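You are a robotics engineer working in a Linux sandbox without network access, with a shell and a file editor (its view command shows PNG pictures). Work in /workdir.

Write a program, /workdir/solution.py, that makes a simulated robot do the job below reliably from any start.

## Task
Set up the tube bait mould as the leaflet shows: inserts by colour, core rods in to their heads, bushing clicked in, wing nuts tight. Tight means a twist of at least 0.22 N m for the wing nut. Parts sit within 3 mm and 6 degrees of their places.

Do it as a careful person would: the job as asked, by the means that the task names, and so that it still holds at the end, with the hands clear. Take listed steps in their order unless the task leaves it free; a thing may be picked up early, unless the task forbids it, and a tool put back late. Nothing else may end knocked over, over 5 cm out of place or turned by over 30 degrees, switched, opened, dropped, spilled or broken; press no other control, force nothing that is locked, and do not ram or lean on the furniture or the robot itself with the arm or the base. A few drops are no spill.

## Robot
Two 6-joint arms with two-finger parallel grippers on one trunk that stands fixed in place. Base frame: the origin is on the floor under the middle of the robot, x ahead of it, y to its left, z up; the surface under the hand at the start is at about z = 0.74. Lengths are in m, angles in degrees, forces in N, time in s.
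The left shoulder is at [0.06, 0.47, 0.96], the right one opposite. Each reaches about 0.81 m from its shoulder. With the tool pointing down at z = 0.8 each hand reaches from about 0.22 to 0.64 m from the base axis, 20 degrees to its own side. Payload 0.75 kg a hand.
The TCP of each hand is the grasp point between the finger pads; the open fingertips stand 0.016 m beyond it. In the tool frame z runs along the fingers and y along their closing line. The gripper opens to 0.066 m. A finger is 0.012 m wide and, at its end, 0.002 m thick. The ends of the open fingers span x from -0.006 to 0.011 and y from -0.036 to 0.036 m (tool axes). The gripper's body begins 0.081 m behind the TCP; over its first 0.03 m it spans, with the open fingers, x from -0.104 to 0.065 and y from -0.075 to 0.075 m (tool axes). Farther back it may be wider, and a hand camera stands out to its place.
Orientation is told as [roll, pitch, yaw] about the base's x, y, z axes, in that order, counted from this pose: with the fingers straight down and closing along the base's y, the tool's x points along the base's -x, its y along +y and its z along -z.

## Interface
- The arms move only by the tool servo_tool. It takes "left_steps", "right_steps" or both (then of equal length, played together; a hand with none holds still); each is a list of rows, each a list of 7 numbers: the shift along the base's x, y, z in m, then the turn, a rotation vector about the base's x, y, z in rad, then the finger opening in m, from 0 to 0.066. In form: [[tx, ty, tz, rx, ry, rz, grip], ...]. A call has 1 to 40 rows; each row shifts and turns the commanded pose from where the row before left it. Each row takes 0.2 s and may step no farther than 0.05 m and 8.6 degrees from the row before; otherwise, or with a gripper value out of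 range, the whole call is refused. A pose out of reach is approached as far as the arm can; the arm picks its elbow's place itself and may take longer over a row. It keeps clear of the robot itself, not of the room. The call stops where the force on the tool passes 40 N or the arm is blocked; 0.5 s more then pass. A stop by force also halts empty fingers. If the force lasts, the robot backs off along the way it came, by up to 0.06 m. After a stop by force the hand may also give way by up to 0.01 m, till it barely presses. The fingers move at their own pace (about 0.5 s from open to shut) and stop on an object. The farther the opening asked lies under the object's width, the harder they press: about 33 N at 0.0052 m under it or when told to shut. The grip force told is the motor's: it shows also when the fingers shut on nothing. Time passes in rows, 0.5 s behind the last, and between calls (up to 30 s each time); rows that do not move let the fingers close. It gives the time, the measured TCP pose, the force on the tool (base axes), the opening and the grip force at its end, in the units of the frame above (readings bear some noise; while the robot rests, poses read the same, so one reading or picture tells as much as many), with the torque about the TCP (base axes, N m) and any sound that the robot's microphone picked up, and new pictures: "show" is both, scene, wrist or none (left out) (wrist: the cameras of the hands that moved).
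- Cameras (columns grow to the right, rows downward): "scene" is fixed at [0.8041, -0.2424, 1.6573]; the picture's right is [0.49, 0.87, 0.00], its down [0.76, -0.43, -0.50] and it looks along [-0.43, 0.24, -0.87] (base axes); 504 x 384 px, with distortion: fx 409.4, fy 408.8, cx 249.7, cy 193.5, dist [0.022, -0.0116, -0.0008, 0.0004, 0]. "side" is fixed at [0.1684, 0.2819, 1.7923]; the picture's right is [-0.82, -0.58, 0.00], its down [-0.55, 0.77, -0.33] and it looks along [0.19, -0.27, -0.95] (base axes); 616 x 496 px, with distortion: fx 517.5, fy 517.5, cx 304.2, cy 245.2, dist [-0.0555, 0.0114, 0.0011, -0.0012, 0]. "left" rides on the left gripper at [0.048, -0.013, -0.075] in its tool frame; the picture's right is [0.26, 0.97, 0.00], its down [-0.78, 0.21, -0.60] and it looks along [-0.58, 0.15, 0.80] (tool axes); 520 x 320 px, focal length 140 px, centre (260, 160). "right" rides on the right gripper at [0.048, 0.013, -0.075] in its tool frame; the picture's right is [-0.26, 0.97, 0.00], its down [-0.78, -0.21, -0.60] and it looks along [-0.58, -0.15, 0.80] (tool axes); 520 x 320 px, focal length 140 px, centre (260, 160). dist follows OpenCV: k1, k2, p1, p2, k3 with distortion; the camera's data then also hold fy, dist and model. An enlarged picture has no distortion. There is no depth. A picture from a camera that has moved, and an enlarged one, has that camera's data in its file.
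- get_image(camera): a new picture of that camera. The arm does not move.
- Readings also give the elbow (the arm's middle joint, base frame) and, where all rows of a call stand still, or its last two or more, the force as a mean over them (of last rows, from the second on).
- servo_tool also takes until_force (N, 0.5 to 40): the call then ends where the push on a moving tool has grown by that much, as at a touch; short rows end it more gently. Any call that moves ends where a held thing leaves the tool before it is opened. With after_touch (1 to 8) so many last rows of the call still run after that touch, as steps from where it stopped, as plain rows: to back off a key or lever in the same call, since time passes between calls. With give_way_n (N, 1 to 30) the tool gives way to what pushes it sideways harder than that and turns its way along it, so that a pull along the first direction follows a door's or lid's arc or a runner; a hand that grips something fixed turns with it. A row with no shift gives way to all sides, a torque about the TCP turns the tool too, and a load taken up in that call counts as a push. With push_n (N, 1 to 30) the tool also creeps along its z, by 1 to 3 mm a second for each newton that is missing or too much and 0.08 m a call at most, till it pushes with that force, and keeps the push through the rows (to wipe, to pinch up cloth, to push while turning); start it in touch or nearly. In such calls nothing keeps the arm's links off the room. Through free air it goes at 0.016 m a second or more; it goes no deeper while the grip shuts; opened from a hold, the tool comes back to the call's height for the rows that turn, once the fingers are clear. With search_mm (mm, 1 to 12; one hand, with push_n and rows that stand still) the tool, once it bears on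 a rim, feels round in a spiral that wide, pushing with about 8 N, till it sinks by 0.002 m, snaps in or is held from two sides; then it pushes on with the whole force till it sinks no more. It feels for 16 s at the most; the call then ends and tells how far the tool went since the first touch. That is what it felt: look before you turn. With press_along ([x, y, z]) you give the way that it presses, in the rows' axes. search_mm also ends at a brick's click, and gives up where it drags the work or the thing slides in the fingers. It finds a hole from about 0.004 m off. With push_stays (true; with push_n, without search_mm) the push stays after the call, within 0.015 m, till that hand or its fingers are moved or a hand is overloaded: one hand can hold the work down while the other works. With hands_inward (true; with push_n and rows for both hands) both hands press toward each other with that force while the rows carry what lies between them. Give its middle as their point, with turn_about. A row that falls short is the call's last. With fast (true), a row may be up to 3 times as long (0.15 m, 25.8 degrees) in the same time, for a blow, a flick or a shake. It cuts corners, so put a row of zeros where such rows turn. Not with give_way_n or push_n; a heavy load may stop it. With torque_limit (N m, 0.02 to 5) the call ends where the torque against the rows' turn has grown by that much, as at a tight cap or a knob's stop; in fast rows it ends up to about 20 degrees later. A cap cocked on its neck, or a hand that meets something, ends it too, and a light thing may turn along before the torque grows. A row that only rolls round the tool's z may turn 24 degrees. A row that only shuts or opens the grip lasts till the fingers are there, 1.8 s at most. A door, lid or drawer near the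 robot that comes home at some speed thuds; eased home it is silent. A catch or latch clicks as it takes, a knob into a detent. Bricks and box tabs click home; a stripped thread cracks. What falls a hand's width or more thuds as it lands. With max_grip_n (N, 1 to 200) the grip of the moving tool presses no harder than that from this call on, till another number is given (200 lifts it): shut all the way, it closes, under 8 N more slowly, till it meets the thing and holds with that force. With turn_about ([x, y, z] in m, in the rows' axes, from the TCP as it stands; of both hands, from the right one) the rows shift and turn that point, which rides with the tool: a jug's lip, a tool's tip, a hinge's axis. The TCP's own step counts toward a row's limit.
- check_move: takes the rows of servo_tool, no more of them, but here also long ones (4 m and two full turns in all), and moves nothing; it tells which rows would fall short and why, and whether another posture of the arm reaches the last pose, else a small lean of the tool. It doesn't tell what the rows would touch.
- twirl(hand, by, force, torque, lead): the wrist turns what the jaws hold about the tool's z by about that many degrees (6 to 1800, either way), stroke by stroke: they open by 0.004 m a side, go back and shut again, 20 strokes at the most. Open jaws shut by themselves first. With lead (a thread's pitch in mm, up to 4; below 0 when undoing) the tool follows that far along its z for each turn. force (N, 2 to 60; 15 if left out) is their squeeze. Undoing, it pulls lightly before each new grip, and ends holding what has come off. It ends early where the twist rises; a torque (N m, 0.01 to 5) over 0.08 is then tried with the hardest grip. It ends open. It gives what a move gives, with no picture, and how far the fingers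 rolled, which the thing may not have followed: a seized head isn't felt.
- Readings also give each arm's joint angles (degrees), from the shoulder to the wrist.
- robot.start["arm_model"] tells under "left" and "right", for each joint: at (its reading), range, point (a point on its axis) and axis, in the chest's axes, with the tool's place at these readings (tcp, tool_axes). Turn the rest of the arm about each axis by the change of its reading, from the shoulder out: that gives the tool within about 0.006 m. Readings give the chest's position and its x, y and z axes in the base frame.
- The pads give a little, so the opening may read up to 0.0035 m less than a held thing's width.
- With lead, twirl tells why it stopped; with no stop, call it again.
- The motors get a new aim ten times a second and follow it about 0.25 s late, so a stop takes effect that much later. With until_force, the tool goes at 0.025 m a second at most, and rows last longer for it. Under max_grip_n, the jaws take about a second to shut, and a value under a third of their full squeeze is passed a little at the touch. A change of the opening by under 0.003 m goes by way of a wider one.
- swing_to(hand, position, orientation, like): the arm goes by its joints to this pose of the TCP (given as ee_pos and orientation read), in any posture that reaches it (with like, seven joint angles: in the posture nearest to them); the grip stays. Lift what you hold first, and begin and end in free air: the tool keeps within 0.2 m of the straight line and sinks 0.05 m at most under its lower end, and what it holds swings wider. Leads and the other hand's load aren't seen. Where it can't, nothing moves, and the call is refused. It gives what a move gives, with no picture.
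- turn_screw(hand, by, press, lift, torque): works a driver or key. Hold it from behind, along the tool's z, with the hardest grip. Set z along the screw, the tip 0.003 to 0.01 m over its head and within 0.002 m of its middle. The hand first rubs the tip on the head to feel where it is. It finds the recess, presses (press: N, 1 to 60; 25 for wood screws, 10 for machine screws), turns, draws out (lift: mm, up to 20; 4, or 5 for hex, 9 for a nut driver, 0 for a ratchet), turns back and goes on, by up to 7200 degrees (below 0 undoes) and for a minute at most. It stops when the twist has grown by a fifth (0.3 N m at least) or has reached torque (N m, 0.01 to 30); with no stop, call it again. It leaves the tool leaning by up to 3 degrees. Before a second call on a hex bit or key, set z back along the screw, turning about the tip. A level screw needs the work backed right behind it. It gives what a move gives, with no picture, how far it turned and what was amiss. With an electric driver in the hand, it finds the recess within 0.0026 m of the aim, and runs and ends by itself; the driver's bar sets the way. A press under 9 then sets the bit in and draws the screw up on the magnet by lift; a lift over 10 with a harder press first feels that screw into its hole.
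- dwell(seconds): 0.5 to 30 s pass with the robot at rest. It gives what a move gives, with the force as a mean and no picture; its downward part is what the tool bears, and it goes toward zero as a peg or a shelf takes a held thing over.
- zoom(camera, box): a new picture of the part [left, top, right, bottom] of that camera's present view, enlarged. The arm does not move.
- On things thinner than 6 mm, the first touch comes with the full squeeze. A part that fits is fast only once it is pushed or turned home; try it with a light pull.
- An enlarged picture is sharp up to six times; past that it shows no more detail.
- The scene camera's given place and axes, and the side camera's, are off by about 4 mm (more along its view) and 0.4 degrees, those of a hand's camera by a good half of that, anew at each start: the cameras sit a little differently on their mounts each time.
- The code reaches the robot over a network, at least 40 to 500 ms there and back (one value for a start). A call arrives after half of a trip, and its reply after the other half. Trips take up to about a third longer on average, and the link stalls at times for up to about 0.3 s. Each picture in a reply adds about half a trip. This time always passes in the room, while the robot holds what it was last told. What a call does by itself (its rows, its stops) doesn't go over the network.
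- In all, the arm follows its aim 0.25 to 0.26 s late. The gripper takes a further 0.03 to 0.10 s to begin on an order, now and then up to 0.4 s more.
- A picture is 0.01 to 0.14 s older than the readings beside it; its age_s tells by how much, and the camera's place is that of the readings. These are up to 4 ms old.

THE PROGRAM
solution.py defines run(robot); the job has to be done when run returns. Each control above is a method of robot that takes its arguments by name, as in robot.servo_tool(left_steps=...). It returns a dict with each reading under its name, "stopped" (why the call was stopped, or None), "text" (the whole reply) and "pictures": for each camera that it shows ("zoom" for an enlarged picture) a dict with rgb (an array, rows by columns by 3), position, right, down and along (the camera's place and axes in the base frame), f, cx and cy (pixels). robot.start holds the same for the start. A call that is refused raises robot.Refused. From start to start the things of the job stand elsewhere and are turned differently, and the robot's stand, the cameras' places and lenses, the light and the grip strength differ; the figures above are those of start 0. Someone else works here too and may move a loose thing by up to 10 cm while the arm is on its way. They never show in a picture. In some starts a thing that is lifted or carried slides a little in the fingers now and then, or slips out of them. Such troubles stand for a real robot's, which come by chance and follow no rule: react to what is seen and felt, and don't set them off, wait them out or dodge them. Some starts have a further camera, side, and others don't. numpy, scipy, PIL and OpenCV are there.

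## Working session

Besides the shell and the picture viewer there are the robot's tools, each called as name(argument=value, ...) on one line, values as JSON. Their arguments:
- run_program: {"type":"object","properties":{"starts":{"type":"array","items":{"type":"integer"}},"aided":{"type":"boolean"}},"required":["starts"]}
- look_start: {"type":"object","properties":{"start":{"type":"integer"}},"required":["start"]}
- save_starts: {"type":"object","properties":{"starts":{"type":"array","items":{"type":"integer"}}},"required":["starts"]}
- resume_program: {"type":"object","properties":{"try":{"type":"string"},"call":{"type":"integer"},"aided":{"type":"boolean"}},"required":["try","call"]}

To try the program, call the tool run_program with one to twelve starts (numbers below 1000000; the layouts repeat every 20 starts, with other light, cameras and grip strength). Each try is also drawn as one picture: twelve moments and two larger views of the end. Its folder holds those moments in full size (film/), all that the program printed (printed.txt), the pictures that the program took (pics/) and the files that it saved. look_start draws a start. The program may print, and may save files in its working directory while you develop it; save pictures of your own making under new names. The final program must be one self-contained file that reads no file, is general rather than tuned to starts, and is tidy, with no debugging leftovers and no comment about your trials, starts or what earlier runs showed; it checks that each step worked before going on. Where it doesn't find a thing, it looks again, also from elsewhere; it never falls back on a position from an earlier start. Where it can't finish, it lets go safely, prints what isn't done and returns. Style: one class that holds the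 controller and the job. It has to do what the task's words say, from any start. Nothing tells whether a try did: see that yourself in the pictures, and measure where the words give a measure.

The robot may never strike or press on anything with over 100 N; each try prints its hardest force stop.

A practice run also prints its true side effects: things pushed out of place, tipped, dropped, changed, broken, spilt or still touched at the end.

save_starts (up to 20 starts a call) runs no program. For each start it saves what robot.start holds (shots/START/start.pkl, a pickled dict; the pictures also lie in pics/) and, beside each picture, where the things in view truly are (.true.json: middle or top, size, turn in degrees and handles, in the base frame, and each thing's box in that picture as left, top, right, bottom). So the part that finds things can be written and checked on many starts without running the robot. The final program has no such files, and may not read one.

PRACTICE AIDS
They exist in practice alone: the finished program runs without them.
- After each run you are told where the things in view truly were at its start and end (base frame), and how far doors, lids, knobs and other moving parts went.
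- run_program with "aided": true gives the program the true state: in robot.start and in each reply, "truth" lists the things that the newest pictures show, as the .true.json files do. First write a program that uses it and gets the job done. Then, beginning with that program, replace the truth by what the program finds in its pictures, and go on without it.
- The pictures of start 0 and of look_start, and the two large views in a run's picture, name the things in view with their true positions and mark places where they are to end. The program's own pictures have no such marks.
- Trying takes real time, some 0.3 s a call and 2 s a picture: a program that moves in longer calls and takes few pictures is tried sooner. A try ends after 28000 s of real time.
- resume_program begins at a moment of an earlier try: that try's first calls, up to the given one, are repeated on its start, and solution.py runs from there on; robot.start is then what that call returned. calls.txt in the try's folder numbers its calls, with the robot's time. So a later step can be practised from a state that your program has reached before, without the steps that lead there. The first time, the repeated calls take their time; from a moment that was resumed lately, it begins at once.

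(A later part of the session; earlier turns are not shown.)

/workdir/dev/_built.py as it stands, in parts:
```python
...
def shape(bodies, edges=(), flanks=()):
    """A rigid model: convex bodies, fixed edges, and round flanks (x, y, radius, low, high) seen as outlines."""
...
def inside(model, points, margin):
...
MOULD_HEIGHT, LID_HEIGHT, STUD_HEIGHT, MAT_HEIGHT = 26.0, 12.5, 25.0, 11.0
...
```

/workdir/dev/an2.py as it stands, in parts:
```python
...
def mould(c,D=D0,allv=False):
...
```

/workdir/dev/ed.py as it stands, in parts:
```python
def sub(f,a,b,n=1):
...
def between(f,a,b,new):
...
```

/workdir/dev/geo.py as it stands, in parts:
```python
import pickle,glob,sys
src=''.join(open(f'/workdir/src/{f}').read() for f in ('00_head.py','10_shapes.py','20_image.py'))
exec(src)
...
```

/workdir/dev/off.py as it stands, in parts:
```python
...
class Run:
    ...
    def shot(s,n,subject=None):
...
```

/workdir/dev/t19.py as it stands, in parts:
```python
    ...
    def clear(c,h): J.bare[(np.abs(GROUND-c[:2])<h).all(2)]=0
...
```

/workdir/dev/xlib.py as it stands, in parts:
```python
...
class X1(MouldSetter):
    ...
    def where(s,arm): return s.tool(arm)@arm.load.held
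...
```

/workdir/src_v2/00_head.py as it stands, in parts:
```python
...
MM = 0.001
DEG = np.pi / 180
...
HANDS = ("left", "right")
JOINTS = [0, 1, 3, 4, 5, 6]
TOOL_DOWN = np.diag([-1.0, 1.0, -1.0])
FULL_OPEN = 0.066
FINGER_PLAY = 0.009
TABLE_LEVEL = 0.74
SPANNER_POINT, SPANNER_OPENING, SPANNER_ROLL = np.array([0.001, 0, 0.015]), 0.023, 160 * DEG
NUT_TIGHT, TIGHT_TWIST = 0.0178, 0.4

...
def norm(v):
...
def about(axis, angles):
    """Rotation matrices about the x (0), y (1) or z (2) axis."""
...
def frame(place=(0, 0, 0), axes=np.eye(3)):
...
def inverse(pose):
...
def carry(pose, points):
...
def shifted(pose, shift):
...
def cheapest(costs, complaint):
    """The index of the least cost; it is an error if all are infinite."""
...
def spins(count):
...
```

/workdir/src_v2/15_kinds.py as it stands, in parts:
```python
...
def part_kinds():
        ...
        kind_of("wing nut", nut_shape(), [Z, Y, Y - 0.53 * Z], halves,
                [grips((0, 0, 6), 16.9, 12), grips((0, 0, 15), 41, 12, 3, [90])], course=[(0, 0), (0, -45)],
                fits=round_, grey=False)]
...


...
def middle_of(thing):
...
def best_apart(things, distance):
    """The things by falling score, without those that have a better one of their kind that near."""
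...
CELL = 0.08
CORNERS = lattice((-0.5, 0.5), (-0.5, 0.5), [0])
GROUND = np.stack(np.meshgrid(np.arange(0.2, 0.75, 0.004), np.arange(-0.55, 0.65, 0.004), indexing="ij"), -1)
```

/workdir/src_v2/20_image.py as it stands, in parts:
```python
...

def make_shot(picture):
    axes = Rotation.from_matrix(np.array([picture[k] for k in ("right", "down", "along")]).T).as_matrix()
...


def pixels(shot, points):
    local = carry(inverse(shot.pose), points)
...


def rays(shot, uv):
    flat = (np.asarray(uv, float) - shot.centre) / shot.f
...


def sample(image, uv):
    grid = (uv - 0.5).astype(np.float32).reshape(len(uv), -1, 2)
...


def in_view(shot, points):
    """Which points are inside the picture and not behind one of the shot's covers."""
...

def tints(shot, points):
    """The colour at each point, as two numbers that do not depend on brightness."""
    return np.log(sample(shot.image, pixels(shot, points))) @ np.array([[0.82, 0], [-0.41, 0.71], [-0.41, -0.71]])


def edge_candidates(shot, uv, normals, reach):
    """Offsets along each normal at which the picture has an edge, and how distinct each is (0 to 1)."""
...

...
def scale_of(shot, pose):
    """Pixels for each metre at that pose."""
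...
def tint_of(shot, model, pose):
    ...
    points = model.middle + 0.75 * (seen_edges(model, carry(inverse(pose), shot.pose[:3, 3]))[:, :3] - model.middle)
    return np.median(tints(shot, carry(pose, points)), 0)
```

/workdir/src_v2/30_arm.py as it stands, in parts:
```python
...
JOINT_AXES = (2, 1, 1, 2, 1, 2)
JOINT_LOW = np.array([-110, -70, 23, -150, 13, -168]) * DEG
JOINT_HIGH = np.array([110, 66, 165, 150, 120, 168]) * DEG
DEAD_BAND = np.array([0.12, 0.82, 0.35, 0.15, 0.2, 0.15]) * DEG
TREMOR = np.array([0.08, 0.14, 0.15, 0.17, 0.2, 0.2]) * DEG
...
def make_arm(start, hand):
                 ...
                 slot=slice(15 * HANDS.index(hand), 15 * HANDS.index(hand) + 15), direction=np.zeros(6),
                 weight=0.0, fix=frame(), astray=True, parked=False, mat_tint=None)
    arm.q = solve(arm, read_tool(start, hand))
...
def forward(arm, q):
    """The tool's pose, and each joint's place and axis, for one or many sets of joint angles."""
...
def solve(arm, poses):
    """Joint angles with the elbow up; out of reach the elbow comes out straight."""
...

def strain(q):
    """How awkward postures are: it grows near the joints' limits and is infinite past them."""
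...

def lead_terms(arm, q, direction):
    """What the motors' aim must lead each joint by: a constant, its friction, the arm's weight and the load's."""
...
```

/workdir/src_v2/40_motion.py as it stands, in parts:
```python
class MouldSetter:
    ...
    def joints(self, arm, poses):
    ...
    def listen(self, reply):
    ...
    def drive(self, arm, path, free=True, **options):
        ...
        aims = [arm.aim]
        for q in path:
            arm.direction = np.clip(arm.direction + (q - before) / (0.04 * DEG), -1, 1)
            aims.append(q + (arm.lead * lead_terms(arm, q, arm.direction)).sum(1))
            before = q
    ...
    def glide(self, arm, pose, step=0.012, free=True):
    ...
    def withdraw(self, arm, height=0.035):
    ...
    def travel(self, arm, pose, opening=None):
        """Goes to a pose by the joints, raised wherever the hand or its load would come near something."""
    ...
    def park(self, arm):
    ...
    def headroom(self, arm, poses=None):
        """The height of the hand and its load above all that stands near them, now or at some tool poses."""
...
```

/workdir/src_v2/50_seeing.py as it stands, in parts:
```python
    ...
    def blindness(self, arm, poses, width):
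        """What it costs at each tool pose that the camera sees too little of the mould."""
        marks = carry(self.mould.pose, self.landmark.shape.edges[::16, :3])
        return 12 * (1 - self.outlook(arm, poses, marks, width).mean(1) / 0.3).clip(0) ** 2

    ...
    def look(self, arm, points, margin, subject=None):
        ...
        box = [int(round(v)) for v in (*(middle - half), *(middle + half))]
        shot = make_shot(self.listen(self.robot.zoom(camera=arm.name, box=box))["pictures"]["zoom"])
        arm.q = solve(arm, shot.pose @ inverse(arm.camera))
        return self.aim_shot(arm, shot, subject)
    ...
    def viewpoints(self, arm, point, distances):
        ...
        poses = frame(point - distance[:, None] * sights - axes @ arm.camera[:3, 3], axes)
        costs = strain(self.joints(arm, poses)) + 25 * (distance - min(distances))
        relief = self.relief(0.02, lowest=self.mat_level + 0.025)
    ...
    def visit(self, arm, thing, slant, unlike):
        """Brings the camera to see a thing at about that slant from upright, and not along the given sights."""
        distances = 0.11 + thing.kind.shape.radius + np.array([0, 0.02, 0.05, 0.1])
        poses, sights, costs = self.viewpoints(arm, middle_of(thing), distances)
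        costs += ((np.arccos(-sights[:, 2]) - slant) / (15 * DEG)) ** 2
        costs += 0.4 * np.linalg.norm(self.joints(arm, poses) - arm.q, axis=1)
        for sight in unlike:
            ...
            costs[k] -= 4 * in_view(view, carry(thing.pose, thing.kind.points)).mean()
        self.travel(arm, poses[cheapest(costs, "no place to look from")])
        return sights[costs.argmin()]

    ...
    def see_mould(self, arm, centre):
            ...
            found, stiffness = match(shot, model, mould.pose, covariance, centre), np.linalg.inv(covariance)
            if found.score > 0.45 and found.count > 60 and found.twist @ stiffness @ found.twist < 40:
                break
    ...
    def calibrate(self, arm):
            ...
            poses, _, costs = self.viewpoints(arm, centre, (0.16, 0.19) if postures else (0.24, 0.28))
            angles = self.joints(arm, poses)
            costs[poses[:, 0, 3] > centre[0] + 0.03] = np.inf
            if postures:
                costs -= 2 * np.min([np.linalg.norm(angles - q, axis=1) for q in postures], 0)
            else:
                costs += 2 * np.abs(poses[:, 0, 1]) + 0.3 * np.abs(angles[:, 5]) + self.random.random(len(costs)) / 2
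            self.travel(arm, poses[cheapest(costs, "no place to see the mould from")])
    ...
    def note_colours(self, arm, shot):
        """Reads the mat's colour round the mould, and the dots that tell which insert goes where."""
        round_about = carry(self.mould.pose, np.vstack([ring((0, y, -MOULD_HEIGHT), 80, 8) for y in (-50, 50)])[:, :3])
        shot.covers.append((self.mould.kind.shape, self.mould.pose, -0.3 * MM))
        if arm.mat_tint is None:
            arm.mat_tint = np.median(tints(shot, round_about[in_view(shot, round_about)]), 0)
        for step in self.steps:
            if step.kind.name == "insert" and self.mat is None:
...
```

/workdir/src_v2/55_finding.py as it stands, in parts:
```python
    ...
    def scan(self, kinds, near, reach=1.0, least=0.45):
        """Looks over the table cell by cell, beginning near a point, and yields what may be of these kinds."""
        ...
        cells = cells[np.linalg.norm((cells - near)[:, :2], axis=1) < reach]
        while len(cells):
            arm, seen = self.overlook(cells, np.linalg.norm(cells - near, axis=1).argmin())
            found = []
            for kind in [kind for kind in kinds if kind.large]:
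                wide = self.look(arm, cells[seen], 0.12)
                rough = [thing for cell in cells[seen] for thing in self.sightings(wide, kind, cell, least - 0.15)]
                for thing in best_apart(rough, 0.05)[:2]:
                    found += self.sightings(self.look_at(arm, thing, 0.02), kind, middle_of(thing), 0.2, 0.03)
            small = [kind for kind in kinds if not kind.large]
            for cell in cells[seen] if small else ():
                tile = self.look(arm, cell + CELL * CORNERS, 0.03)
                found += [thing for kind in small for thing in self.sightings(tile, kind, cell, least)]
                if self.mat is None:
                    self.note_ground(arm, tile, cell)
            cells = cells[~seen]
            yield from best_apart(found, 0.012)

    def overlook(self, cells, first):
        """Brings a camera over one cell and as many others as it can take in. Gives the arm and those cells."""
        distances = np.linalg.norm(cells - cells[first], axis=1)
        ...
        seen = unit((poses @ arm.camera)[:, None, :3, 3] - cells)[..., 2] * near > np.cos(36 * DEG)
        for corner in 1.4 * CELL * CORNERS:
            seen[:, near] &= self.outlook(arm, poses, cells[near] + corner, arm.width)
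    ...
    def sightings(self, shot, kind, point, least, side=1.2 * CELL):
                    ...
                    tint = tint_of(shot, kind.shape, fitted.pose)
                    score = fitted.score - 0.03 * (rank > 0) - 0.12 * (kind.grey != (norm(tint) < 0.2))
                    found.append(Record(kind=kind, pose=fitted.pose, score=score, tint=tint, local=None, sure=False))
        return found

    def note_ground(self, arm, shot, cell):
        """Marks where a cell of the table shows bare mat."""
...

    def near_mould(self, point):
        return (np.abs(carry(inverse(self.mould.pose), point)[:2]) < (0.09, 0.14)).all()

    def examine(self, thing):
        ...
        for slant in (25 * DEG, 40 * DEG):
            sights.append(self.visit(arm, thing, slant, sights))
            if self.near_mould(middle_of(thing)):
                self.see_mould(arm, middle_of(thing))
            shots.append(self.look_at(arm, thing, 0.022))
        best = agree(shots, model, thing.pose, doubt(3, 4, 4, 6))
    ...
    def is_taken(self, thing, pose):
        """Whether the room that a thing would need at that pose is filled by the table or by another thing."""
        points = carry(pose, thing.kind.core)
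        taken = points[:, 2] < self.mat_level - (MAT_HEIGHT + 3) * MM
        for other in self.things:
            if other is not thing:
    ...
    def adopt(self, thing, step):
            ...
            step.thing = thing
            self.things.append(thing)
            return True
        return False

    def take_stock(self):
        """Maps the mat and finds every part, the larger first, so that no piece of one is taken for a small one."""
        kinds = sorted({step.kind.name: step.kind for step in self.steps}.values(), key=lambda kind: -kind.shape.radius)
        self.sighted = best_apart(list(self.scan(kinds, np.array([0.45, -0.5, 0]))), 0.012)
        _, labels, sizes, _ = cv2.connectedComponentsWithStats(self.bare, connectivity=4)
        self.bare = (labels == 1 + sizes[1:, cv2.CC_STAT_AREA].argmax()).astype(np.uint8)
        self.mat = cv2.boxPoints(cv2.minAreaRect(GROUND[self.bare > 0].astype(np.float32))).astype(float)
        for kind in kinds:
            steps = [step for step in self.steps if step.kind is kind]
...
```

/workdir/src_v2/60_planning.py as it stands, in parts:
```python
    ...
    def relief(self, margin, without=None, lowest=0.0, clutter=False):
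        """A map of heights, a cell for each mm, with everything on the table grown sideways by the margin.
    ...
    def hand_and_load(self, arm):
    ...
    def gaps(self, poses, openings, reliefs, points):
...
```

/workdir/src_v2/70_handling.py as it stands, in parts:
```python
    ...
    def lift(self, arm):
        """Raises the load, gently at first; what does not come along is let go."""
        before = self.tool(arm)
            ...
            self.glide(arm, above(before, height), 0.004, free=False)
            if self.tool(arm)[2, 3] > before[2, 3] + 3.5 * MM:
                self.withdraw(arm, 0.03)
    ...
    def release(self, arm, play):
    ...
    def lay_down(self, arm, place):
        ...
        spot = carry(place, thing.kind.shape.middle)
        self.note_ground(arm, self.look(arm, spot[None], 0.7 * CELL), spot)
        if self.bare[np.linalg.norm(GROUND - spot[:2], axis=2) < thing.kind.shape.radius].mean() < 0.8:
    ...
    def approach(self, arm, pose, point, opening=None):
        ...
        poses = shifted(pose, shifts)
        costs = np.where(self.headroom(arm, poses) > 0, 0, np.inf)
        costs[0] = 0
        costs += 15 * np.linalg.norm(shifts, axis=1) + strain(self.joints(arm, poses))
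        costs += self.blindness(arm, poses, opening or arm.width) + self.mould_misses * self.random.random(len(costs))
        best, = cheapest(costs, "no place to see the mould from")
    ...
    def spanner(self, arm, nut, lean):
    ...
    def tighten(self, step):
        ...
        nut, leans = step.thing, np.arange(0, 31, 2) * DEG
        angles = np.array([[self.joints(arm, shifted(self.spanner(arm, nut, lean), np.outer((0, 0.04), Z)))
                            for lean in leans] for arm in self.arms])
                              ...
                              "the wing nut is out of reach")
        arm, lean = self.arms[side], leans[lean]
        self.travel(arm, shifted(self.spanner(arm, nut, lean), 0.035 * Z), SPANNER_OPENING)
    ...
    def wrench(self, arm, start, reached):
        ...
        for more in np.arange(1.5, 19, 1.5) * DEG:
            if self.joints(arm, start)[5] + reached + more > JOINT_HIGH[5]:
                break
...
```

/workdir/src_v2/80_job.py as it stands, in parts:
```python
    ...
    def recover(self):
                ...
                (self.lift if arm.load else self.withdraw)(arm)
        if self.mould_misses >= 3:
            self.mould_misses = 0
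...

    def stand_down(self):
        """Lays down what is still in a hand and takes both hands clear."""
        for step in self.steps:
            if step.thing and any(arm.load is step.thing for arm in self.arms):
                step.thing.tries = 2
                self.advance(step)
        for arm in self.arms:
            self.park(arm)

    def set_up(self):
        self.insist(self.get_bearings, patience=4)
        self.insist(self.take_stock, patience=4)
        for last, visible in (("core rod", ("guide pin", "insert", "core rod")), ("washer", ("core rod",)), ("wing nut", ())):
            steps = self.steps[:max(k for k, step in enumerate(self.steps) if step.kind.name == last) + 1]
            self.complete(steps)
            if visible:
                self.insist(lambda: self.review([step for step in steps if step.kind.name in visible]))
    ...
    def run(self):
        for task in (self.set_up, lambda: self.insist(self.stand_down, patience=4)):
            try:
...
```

View /workdir/v/a.png

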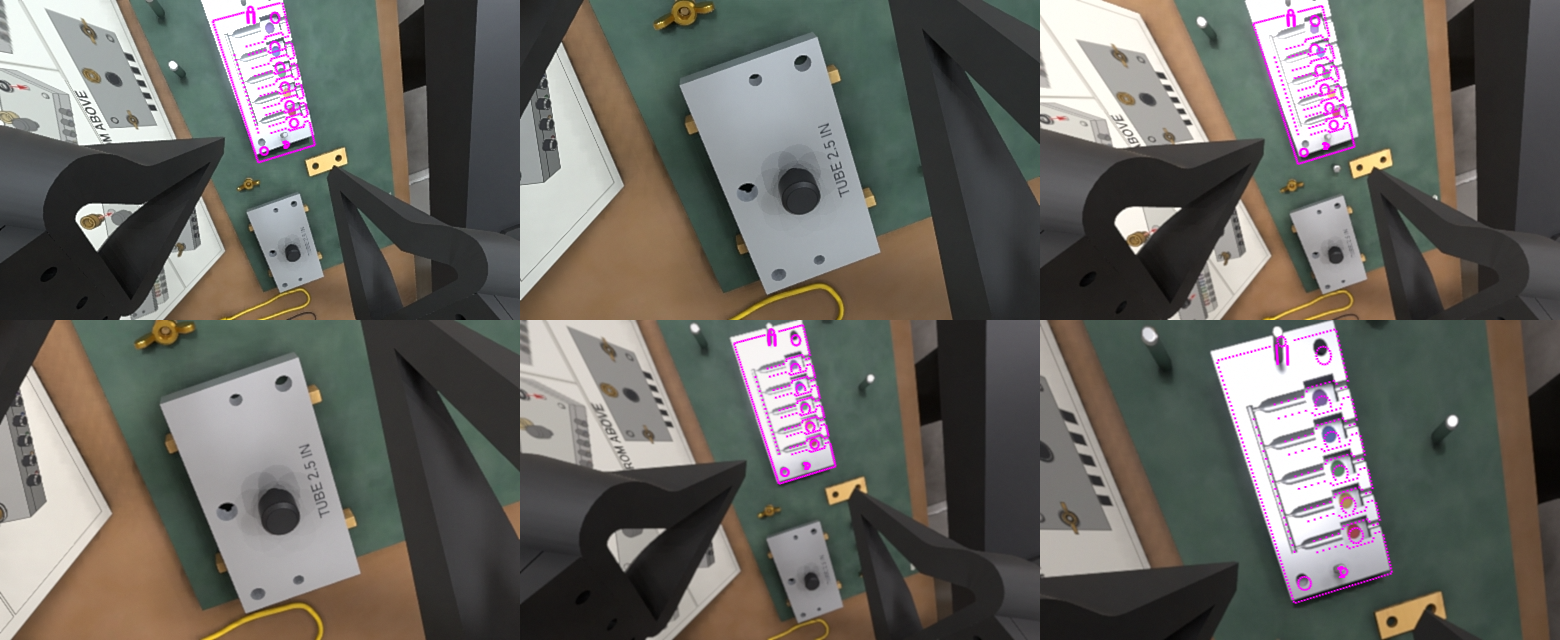

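```bash
cd /workdir/dev && cat > e1.py <<'E'
from ed import *
sub('00_head.py','JOINTS = [0, 1, 3, 4, 5, 6]\n','')
sub('00_head.py','TABLE_LEVEL = 0.74\n','TABLE_LEVEL = 0.74\nMAT_TINT = np.array([-0.1, 0.06])\n')
# pictures
between('20_image.py','def make_shot','def pixels','''def make_shot(picture, cast=0.0):
    """A picture with its camera. Its tint is the colour as two numbers, free of brightness and the camera's cast."""
    axes = Rotation.from_matrix(np.array([picture[k] for k in ("right", "down", "along")]).T).as_matrix()
    rgb = np.ascontiguousarray(picture["rgb"])
    image = cv2.GaussianBlur(rgb.astype(np.float32), (0, 0), 0.7) + 30
    tint = np.log(image) @ np.float32([[0.82, 0], [-0.41, 0.71], [-0.41, -0.71]]) - np.float32(cast)
    return Record(rgb=rgb, image=image, tint=tint, size=np.array(rgb.shape[1::-1]), covers=[], maps={},
                  f=picture["f"], centre=np.array([picture["cx"], picture["cy"]]), pose=frame(picture["position"], axes))


''')
between('20_image.py','def rays','def sample','')
between('20_image.py','def tints','def edge_candidates','''def tints(shot, points):
    return sample(shot.tint, pixels(shot, points))


''')
sub('20_image.py','''    return np.median(tints(shot, carry(pose, points)), 0)
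''','''    return np.median(tints(shot, carry(pose, points)), 0)


def openness(shot, model, pose):
    """The share of a band round a small part's outline that shows mat, or one plain colour."""
    outline = pixels(shot, carry(pose, model.corners))[:, None] + 4 * MM * scale_of(shot, pose) * spins(12)[:, :2, 0]
    outline = cv2.convexHull(outline.reshape(-1, 2).astype(np.int32))
    band = shot.tint[cv2.polylines(np.zeros(shot.size[::-1], np.uint8), [outline], True, 1, 3) > 0]
    if not len(band):
        return 0.0
    return np.mean(np.linalg.norm(band[:, None] - [MAT_TINT, np.median(band, 0)], axis=2).min(1) < 0.1)
''')
# arms
sub('30_arm.py','''JOINT_LOW = np.array([-110, -70, 23, -150, 13, -168]) * DEG
JOINT_HIGH = np.array([110, 66, 165, 150, 120, 168]) * DEG
''','''JOINT_LIMITS = {"left": np.array([[-110, -70, 23, -150, 13, -168], [4, 66, 165, 150, 120, 168]]) * DEG,
                "right": np.array([[-4, -70, 23, -150, 13, -168], [110, 66, 165, 150, 120, 168]]) * DEG}
SHOULDER_STRENGTH = 15.0
''')
sub('30_arm.py','weight=0.0, fix=frame(), astray=True, parked=False, mat_tint=None)','weight=0.0, fix=frame(), astray=True, parked=False, cast=np.zeros(2))')
between('30_arm.py','def strain','def lead_terms','''def strain(arm, q):
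    """How awkward postures are: it grows near the joints' limits and is infinite past them.

    The waist is kept from turning outwards, where a wall may stand.
    """
    low, high = JOINT_LIMITS[arm.name]
    room = np.minimum(q - low, high - q) / (np.array([6, 10, 35, 70, 25, 25]) * DEG)
    return np.where((room < 0).any(-1), np.inf, np.clip(1 - room, 0, 1) ** 2 @ (1, 1, 2.5, 1, 1, 1))


def overloaded(arm, q):
    """Whether the shoulder, bearing elbow, wrist and tool, can only hold or lower in these postures."""
    tool, places, _ = forward(arm, q)
    points = np.stack([places[..., 2, :], places[..., 5, :], tool[..., :3, 3]], -2)
    return np.linalg.norm((points - arm.shoulder)[..., :2], axis=-1) @ (10.8, 11.6, 4.7 + arm.weight) > SHOULDER_STRENGTH


def within_strength(arm, before, q):
    """The next posture; where the shoulder cannot lift, the tool keeps a little lower, and then farther out."""
    if q[1] >= before[1] or not overloaded(arm, before):
        return q
    more = np.arange(0, 0.15, 0.5 * MM)[:, None]
    shifts = (more - 5 * MM).clip(0) * about(2, q[0])[:, 0] - more.clip(0, 5 * MM) * Z
    options = solve(arm, shifted(forward(arm, q)[0], shifts))
    able = options[options[:, 1] >= before[1]]
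    return able[0] if len(able) else before


''')
for f in ('50_seeing.py','60_planning.py','70_handling.py'): sub(f,'strain(self.joints(arm,','strain(arm, self.joints(arm,',0)
sub('40_motion.py','''        for q in path:
''','''        for q in path:
            q = within_strength(arm, before, q)
''')
between('70_handling.py','        angles = np.array([[self.joints(arm, shifted(self.spanner','        arm, lean = self.arms[side]','''        costs = [[strain(arm, self.joints(arm, shifted(self.spanner(arm, nut, lean), np.outer((0, 0.04), Z)))
                         * (1, 1, 1, 1, 1, 0)).sum() for lean in leans] for arm in self.arms]
        side, lean = cheapest(costs + (leans / (15 * DEG)) ** 2, "the wing nut is out of reach")
''')
sub('70_handling.py','> JOINT_HIGH[5]:','> JOINT_LIMITS[arm.name][1, 5]:')
# seeing
sub('50_seeing.py','''        marks = carry(self.mould.pose, self.landmark.shape.edges[::16, :3])
''','''        marks = carry(self.mould.pose, self.landmark.shape.edges[::11, :3])
        for thing in self.things:
            if thing.local is not None and not thing.kind.large:
                marks = marks[~inside(thing.kind.shape, carry(inverse(thing.pose), marks), 3 * MM)]
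''')
sub('50_seeing.py','''        shot = make_shot(self.listen(self.robot.zoom(camera=arm.name, box=box))["pictures"]["zoom"])
''','''        shot = make_shot(self.listen(self.robot.zoom(camera=arm.name, box=box))["pictures"]["zoom"], arm.cast)
''')
sub('50_seeing.py','''        """Brings the camera to see a thing at about that slant from upright, and not along the given sights."""
''','''        """Brings the camera to see a thing at about that slant from upright, and not along the given sights.

        Gives the line of sight, or None if there is no place to look from.
        """
''')
sub('50_seeing.py','''        self.travel(arm, poses[cheapest(costs, "no place to look from")])
        return sights[costs.argmin()]''','''        if np.isinf(costs.min()):
            return None
        self.travel(arm, poses[costs.argmin()])
        return sights[costs.argmin()]''')
sub('50_seeing.py','found.count > 60','found.count > 40')
sub('50_seeing.py','''        """Reads the mat's colour round the mould, and the dots that tell which insert goes where."""''','''        """Reads the camera's colour cast off the mat, and the dots that tell which insert goes where."""''')
sub('50_seeing.py','''        if arm.mat_tint is None:
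            arm.mat_tint = np.median(tints(shot, round_about[in_view(shot, round_about)]), 0)
''','''        if not arm.cast.any():
            arm.cast = np.median(tints(shot, round_about[in_view(shot, round_about)]), 0) - MAT_TINT
            shot.tint -= arm.cast
''')
# finding
sub('55_finding.py','''        while len(cells):
            arm, seen = self.overlook(cells, np.linalg.norm(cells - near, axis=1).argmin())
''','''        small = [kind for kind in kinds if not kind.large]
        while len(cells):
            first = np.linalg.norm(cells - near, axis=1).argmin()
            arm, seen = self.overlook(cells, first, CELL * (1.4 if small else 2.6))
''')
sub('55_finding.py','''            small = [kind for kind in kinds if not kind.large]
            for cell''','''            for cell''')
sub('55_finding.py','self.note_ground(arm, tile, cell)','self.note_ground(tile, cell)')
sub('55_finding.py','def note_ground(self, arm, shot, cell)','def note_ground(self, shot, cell)')
sub('70_handling.py','self.note_ground(arm, self.look','self.note_ground(self.look')
sub('55_finding.py','arm.mat_tint','MAT_TINT')
sub('55_finding.py','''    def overlook(self, cells, first):
        """Brings a camera over one cell and as many others as it can take in. Gives the arm and those cells."""''','''    def overlook(self, cells, first, side):
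        """Brings a camera to see a square round one cell, and round as many others as it can. Gives arm and cells."""''')
sub('55_finding.py','1.4 * CELL * CORNERS','side * CORNERS')
sub('55_finding.py','''(kind.grey != (norm(tint) < 0.2))
''','''(kind.grey != (norm(tint) < 0.2))
                    score -= 0 if kind.large else 0.2 * (1 - openness(shot, kind.shape, fitted.pose))
''')
sub('55_finding.py','''            sights.append(self.visit(arm, thing, slant, sights))
''','''            sights.append(self.visit(arm, thing, slant, sights))
            if sights[-1] is None:
                return False
''')
sub('55_finding.py','''        """Whether the room that a thing would need at that pose is filled by the table or by another thing."""
        points = carry(pose, thing.kind.core)
        taken = points[:, 2] < self.mat_level - (MAT_HEIGHT + 3) * MM
''','''        """Whether the room that a thing would need at that pose is filled by the table, the leaflet or a thing."""
        points = carry(pose, thing.kind.core)
        taken = points[:, 2] < self.mat_level - (MAT_HEIGHT + 3) * MM
        taken |= points[:, 0] > self.mat[:, 0].max() + 0.045
''')
sub('55_finding.py','''            self.things.append(thing)
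            return True
        return False
''','''            self.things.append(thing)
            return True
        thing.score *= thing.sure
        return False
''')
sub('55_finding.py','''        self.sighted = best_apart(list(self.scan(kinds, np.array([0.45, -0.5, 0]))), 0.012)
        _, labels, sizes, _ = cv2.connectedComponentsWithStats(self.bare, connectivity=4)
        self.bare = (labels == 1 + sizes[1:, cv2.CC_STAT_AREA].argmax()).astype(np.uint8)
        self.mat = cv2.boxPoints(cv2.minAreaRect(GROUND[self.bare > 0].astype(np.float32))).astype(float)
''','''        if self.mat is None:
            self.sighted = best_apart(list(self.scan(kinds, np.array([0.45, -0.5, 0]))), 0.012)
            _, labels, sizes, _ = cv2.connectedComponentsWithStats(self.bare, connectivity=4)
            self.bare = (labels == 1 + sizes[1:, cv2.CC_STAT_AREA].argmax()).astype(np.uint8)
            self.mat = cv2.boxPoints(cv2.minAreaRect(GROUND[self.bare > 0].astype(np.float32))).astype(float)
''')
# handling
sub('15_kinds.py','course=[(0, 0), (0, -45)]','course=[(0, 0), (0, -22), (0, -45)]')
sub('70_handling.py','''        """Raises the load, gently at first; what does not come along is let go."""''','''        """Raises the load, gently at first; what is fast to the mould is let go."""''')
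sub('70_handling.py','if self.tool(arm)[2, 3] > before[2, 3] + 3.5 * MM:','if self.tool(arm)[2, 3] > before[2, 3] + 3.5 * MM or not self.on_mould(middle_of(arm.load)):')
sub('55_finding.py','''    def near_mould(self, point):
        return (np.abs(carry(inverse(self.mould.pose), point)[:2]) < (0.09, 0.14)).all()
''','''    def near_mould(self, point, margin=0.04):
        return (np.abs(carry(inverse(self.mould.pose), point)[:2]) - margin < (0.05, 0.1)).all()
''')
sub('70_handling.py','self.on_mould(middle_of(arm.load))','self.near_mould(middle_of(arm.load), 0)')
sub('70_handling.py','''        costs = np.where(self.headroom(arm, poses) > 0, 0, np.inf)
        costs[0] = 0
        costs += 15 * np.linalg.norm(shifts, axis=1) + strain(arm, self.joints(arm, poses))
''','''        angles = self.joints(arm, poses)
        no_way_back = overloaded(arm, angles) & (angles[:, 1] > angles[0, 1])
        costs = np.where((self.headroom(arm, poses) < 0) | no_way_back, np.inf, 0)
        costs[0] = 0
        costs += 15 * np.linalg.norm(shifts, axis=1) + strain(arm, angles)
''')
sub('80_job.py','if self.mould_misses >= 3:','if self.mould_misses >= 3 and not any(arm.weight for arm in self.arms):')
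between('80_job.py','    def stand_down','    def set_up','''    def stand_down(self):
        """Lays down what is still in a hand, on a free spot or else right below, and takes both hands clear."""
        for step in self.steps:
            for arm in self.arms:
                if step.thing and arm.load is step.thing and self.mishaps < 2:
                    step.thing.tries = 2
                    self.advance(step)
                elif step.thing and arm.load is step.thing:
                    gap = self.gaps(self.tool(arm)[None], arm.width, [self.relief(0, arm.load)], self.hand_and_load(arm))
                    self.glide(arm, shifted(self.tool(arm), -gap.clip(0).item() * Z), 4 * MM, free=False)
                    self.release(arm, FINGER_PLAY)
                    self.withdraw(arm)
        for arm in self.arms:
            self.park(arm)

''')
sub('80_job.py','lambda: self.insist(self.stand_down, patience=4)','lambda: self.insist(self.stand_down, patience=5)')
E
python e1.py && python -c "import core" && python lint.py | grep -v "unused local"; grep -n "mat_tint\|JOINTS\|rays(" *.py | grep -v "^t[0-9]\|_built\|^e1" | head; sed -i 's/lambda r,b,c,f:p(.overlook/lambda r,b,c,f,s:p('"'"'overlook/' exp.py; grep -n overlook exp.py
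```

```text
unused globals {'run'}
missing attrs set() unused {'run', '__init__'}
long lines [399, 425, 467, 617, 757, 1382, 1390, 1407, 1449, 1631, 1664, 1748, 1752, 1806, 1816] 1834
68:    wrap('overlook',lambda r,b,c,f,s:p('overlook',r[0].name,r[1].sum(),'of',len(c),'cpu',round(time.process_time())))
```

```bash
cd /workdir; ls; ls src dev; wc -l src/*.py; cat dev/cfg.json; cat solution.py
```

```text
dev
pics
runs
shots
solution.py
src
src_old
src_v1
src_v2
start0
v
dev:
__pycache__
_built.py
an1.py
an2.py
an3.py
an4.py
an5.py
an6.py
an7.py
an8.py
cand_031_start101.pkl
cand_031_start104.pkl
cand_031_start106.pkl
cand_031_start108.pkl
cand_031_start110.pkl
cand_031_start113.pkl
cand_031_start116.pkl
cand_031_start117.pkl
cfg.json
core.py
e1.py
ed.py
ef.py
exp.py
fing.pkl
fit006.pkl
fit006b.pkl
geo.py
harness.py
lib.py
lint.py
mv.py
off.py
pinfeat.pkl
refine.py
stub.py
t1.py
t10.py
t11.py
t12.py
t13.py
t14.py
t15.py
t16.py
t17.py
t18.py
t19.py
t2.py
t20.py
t21.py
t22.py
t23.py
t3.py
t30.py
t31.py
t32.py
t33.py
t34.py
t35.py
t36.py
t37.py
t38.py
t39.py
t4.py
t40.py
t5.py
t6.py
t7.py
t8.py
t9.py
tiles_031_start101.pkl
tiles_031_start104.pkl
tiles_031_start106.pkl
tiles_031_start108.pkl
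tiles_031_start110.pkl
tiles_031_start113.pkl
tiles_031_start116.pkl
tiles_031_start117.pkl
vis.py
x_lid.py
xlib.py

src:
00_head.py
10_shapes.py
15_kinds.py
20_image.py
30_arm.py
40_motion.py
50_seeing.py
55_finding.py
60_planning.py
70_handling.py
80_job.py
  129 src/00_head.py
  204 src/10_shapes.py
  124 src/15_kinds.py
  228 src/20_image.py
  117 src/30_arm.py
  170 src/40_motion.py
  183 src/50_seeing.py
  169 src/55_finding.py
  129 src/60_planning.py
  238 src/70_handling.py
  143 src/80_job.py
 1834 total
{}
import sys
sys.path.insert(0,'/workdir/dev')
from exp import run
```

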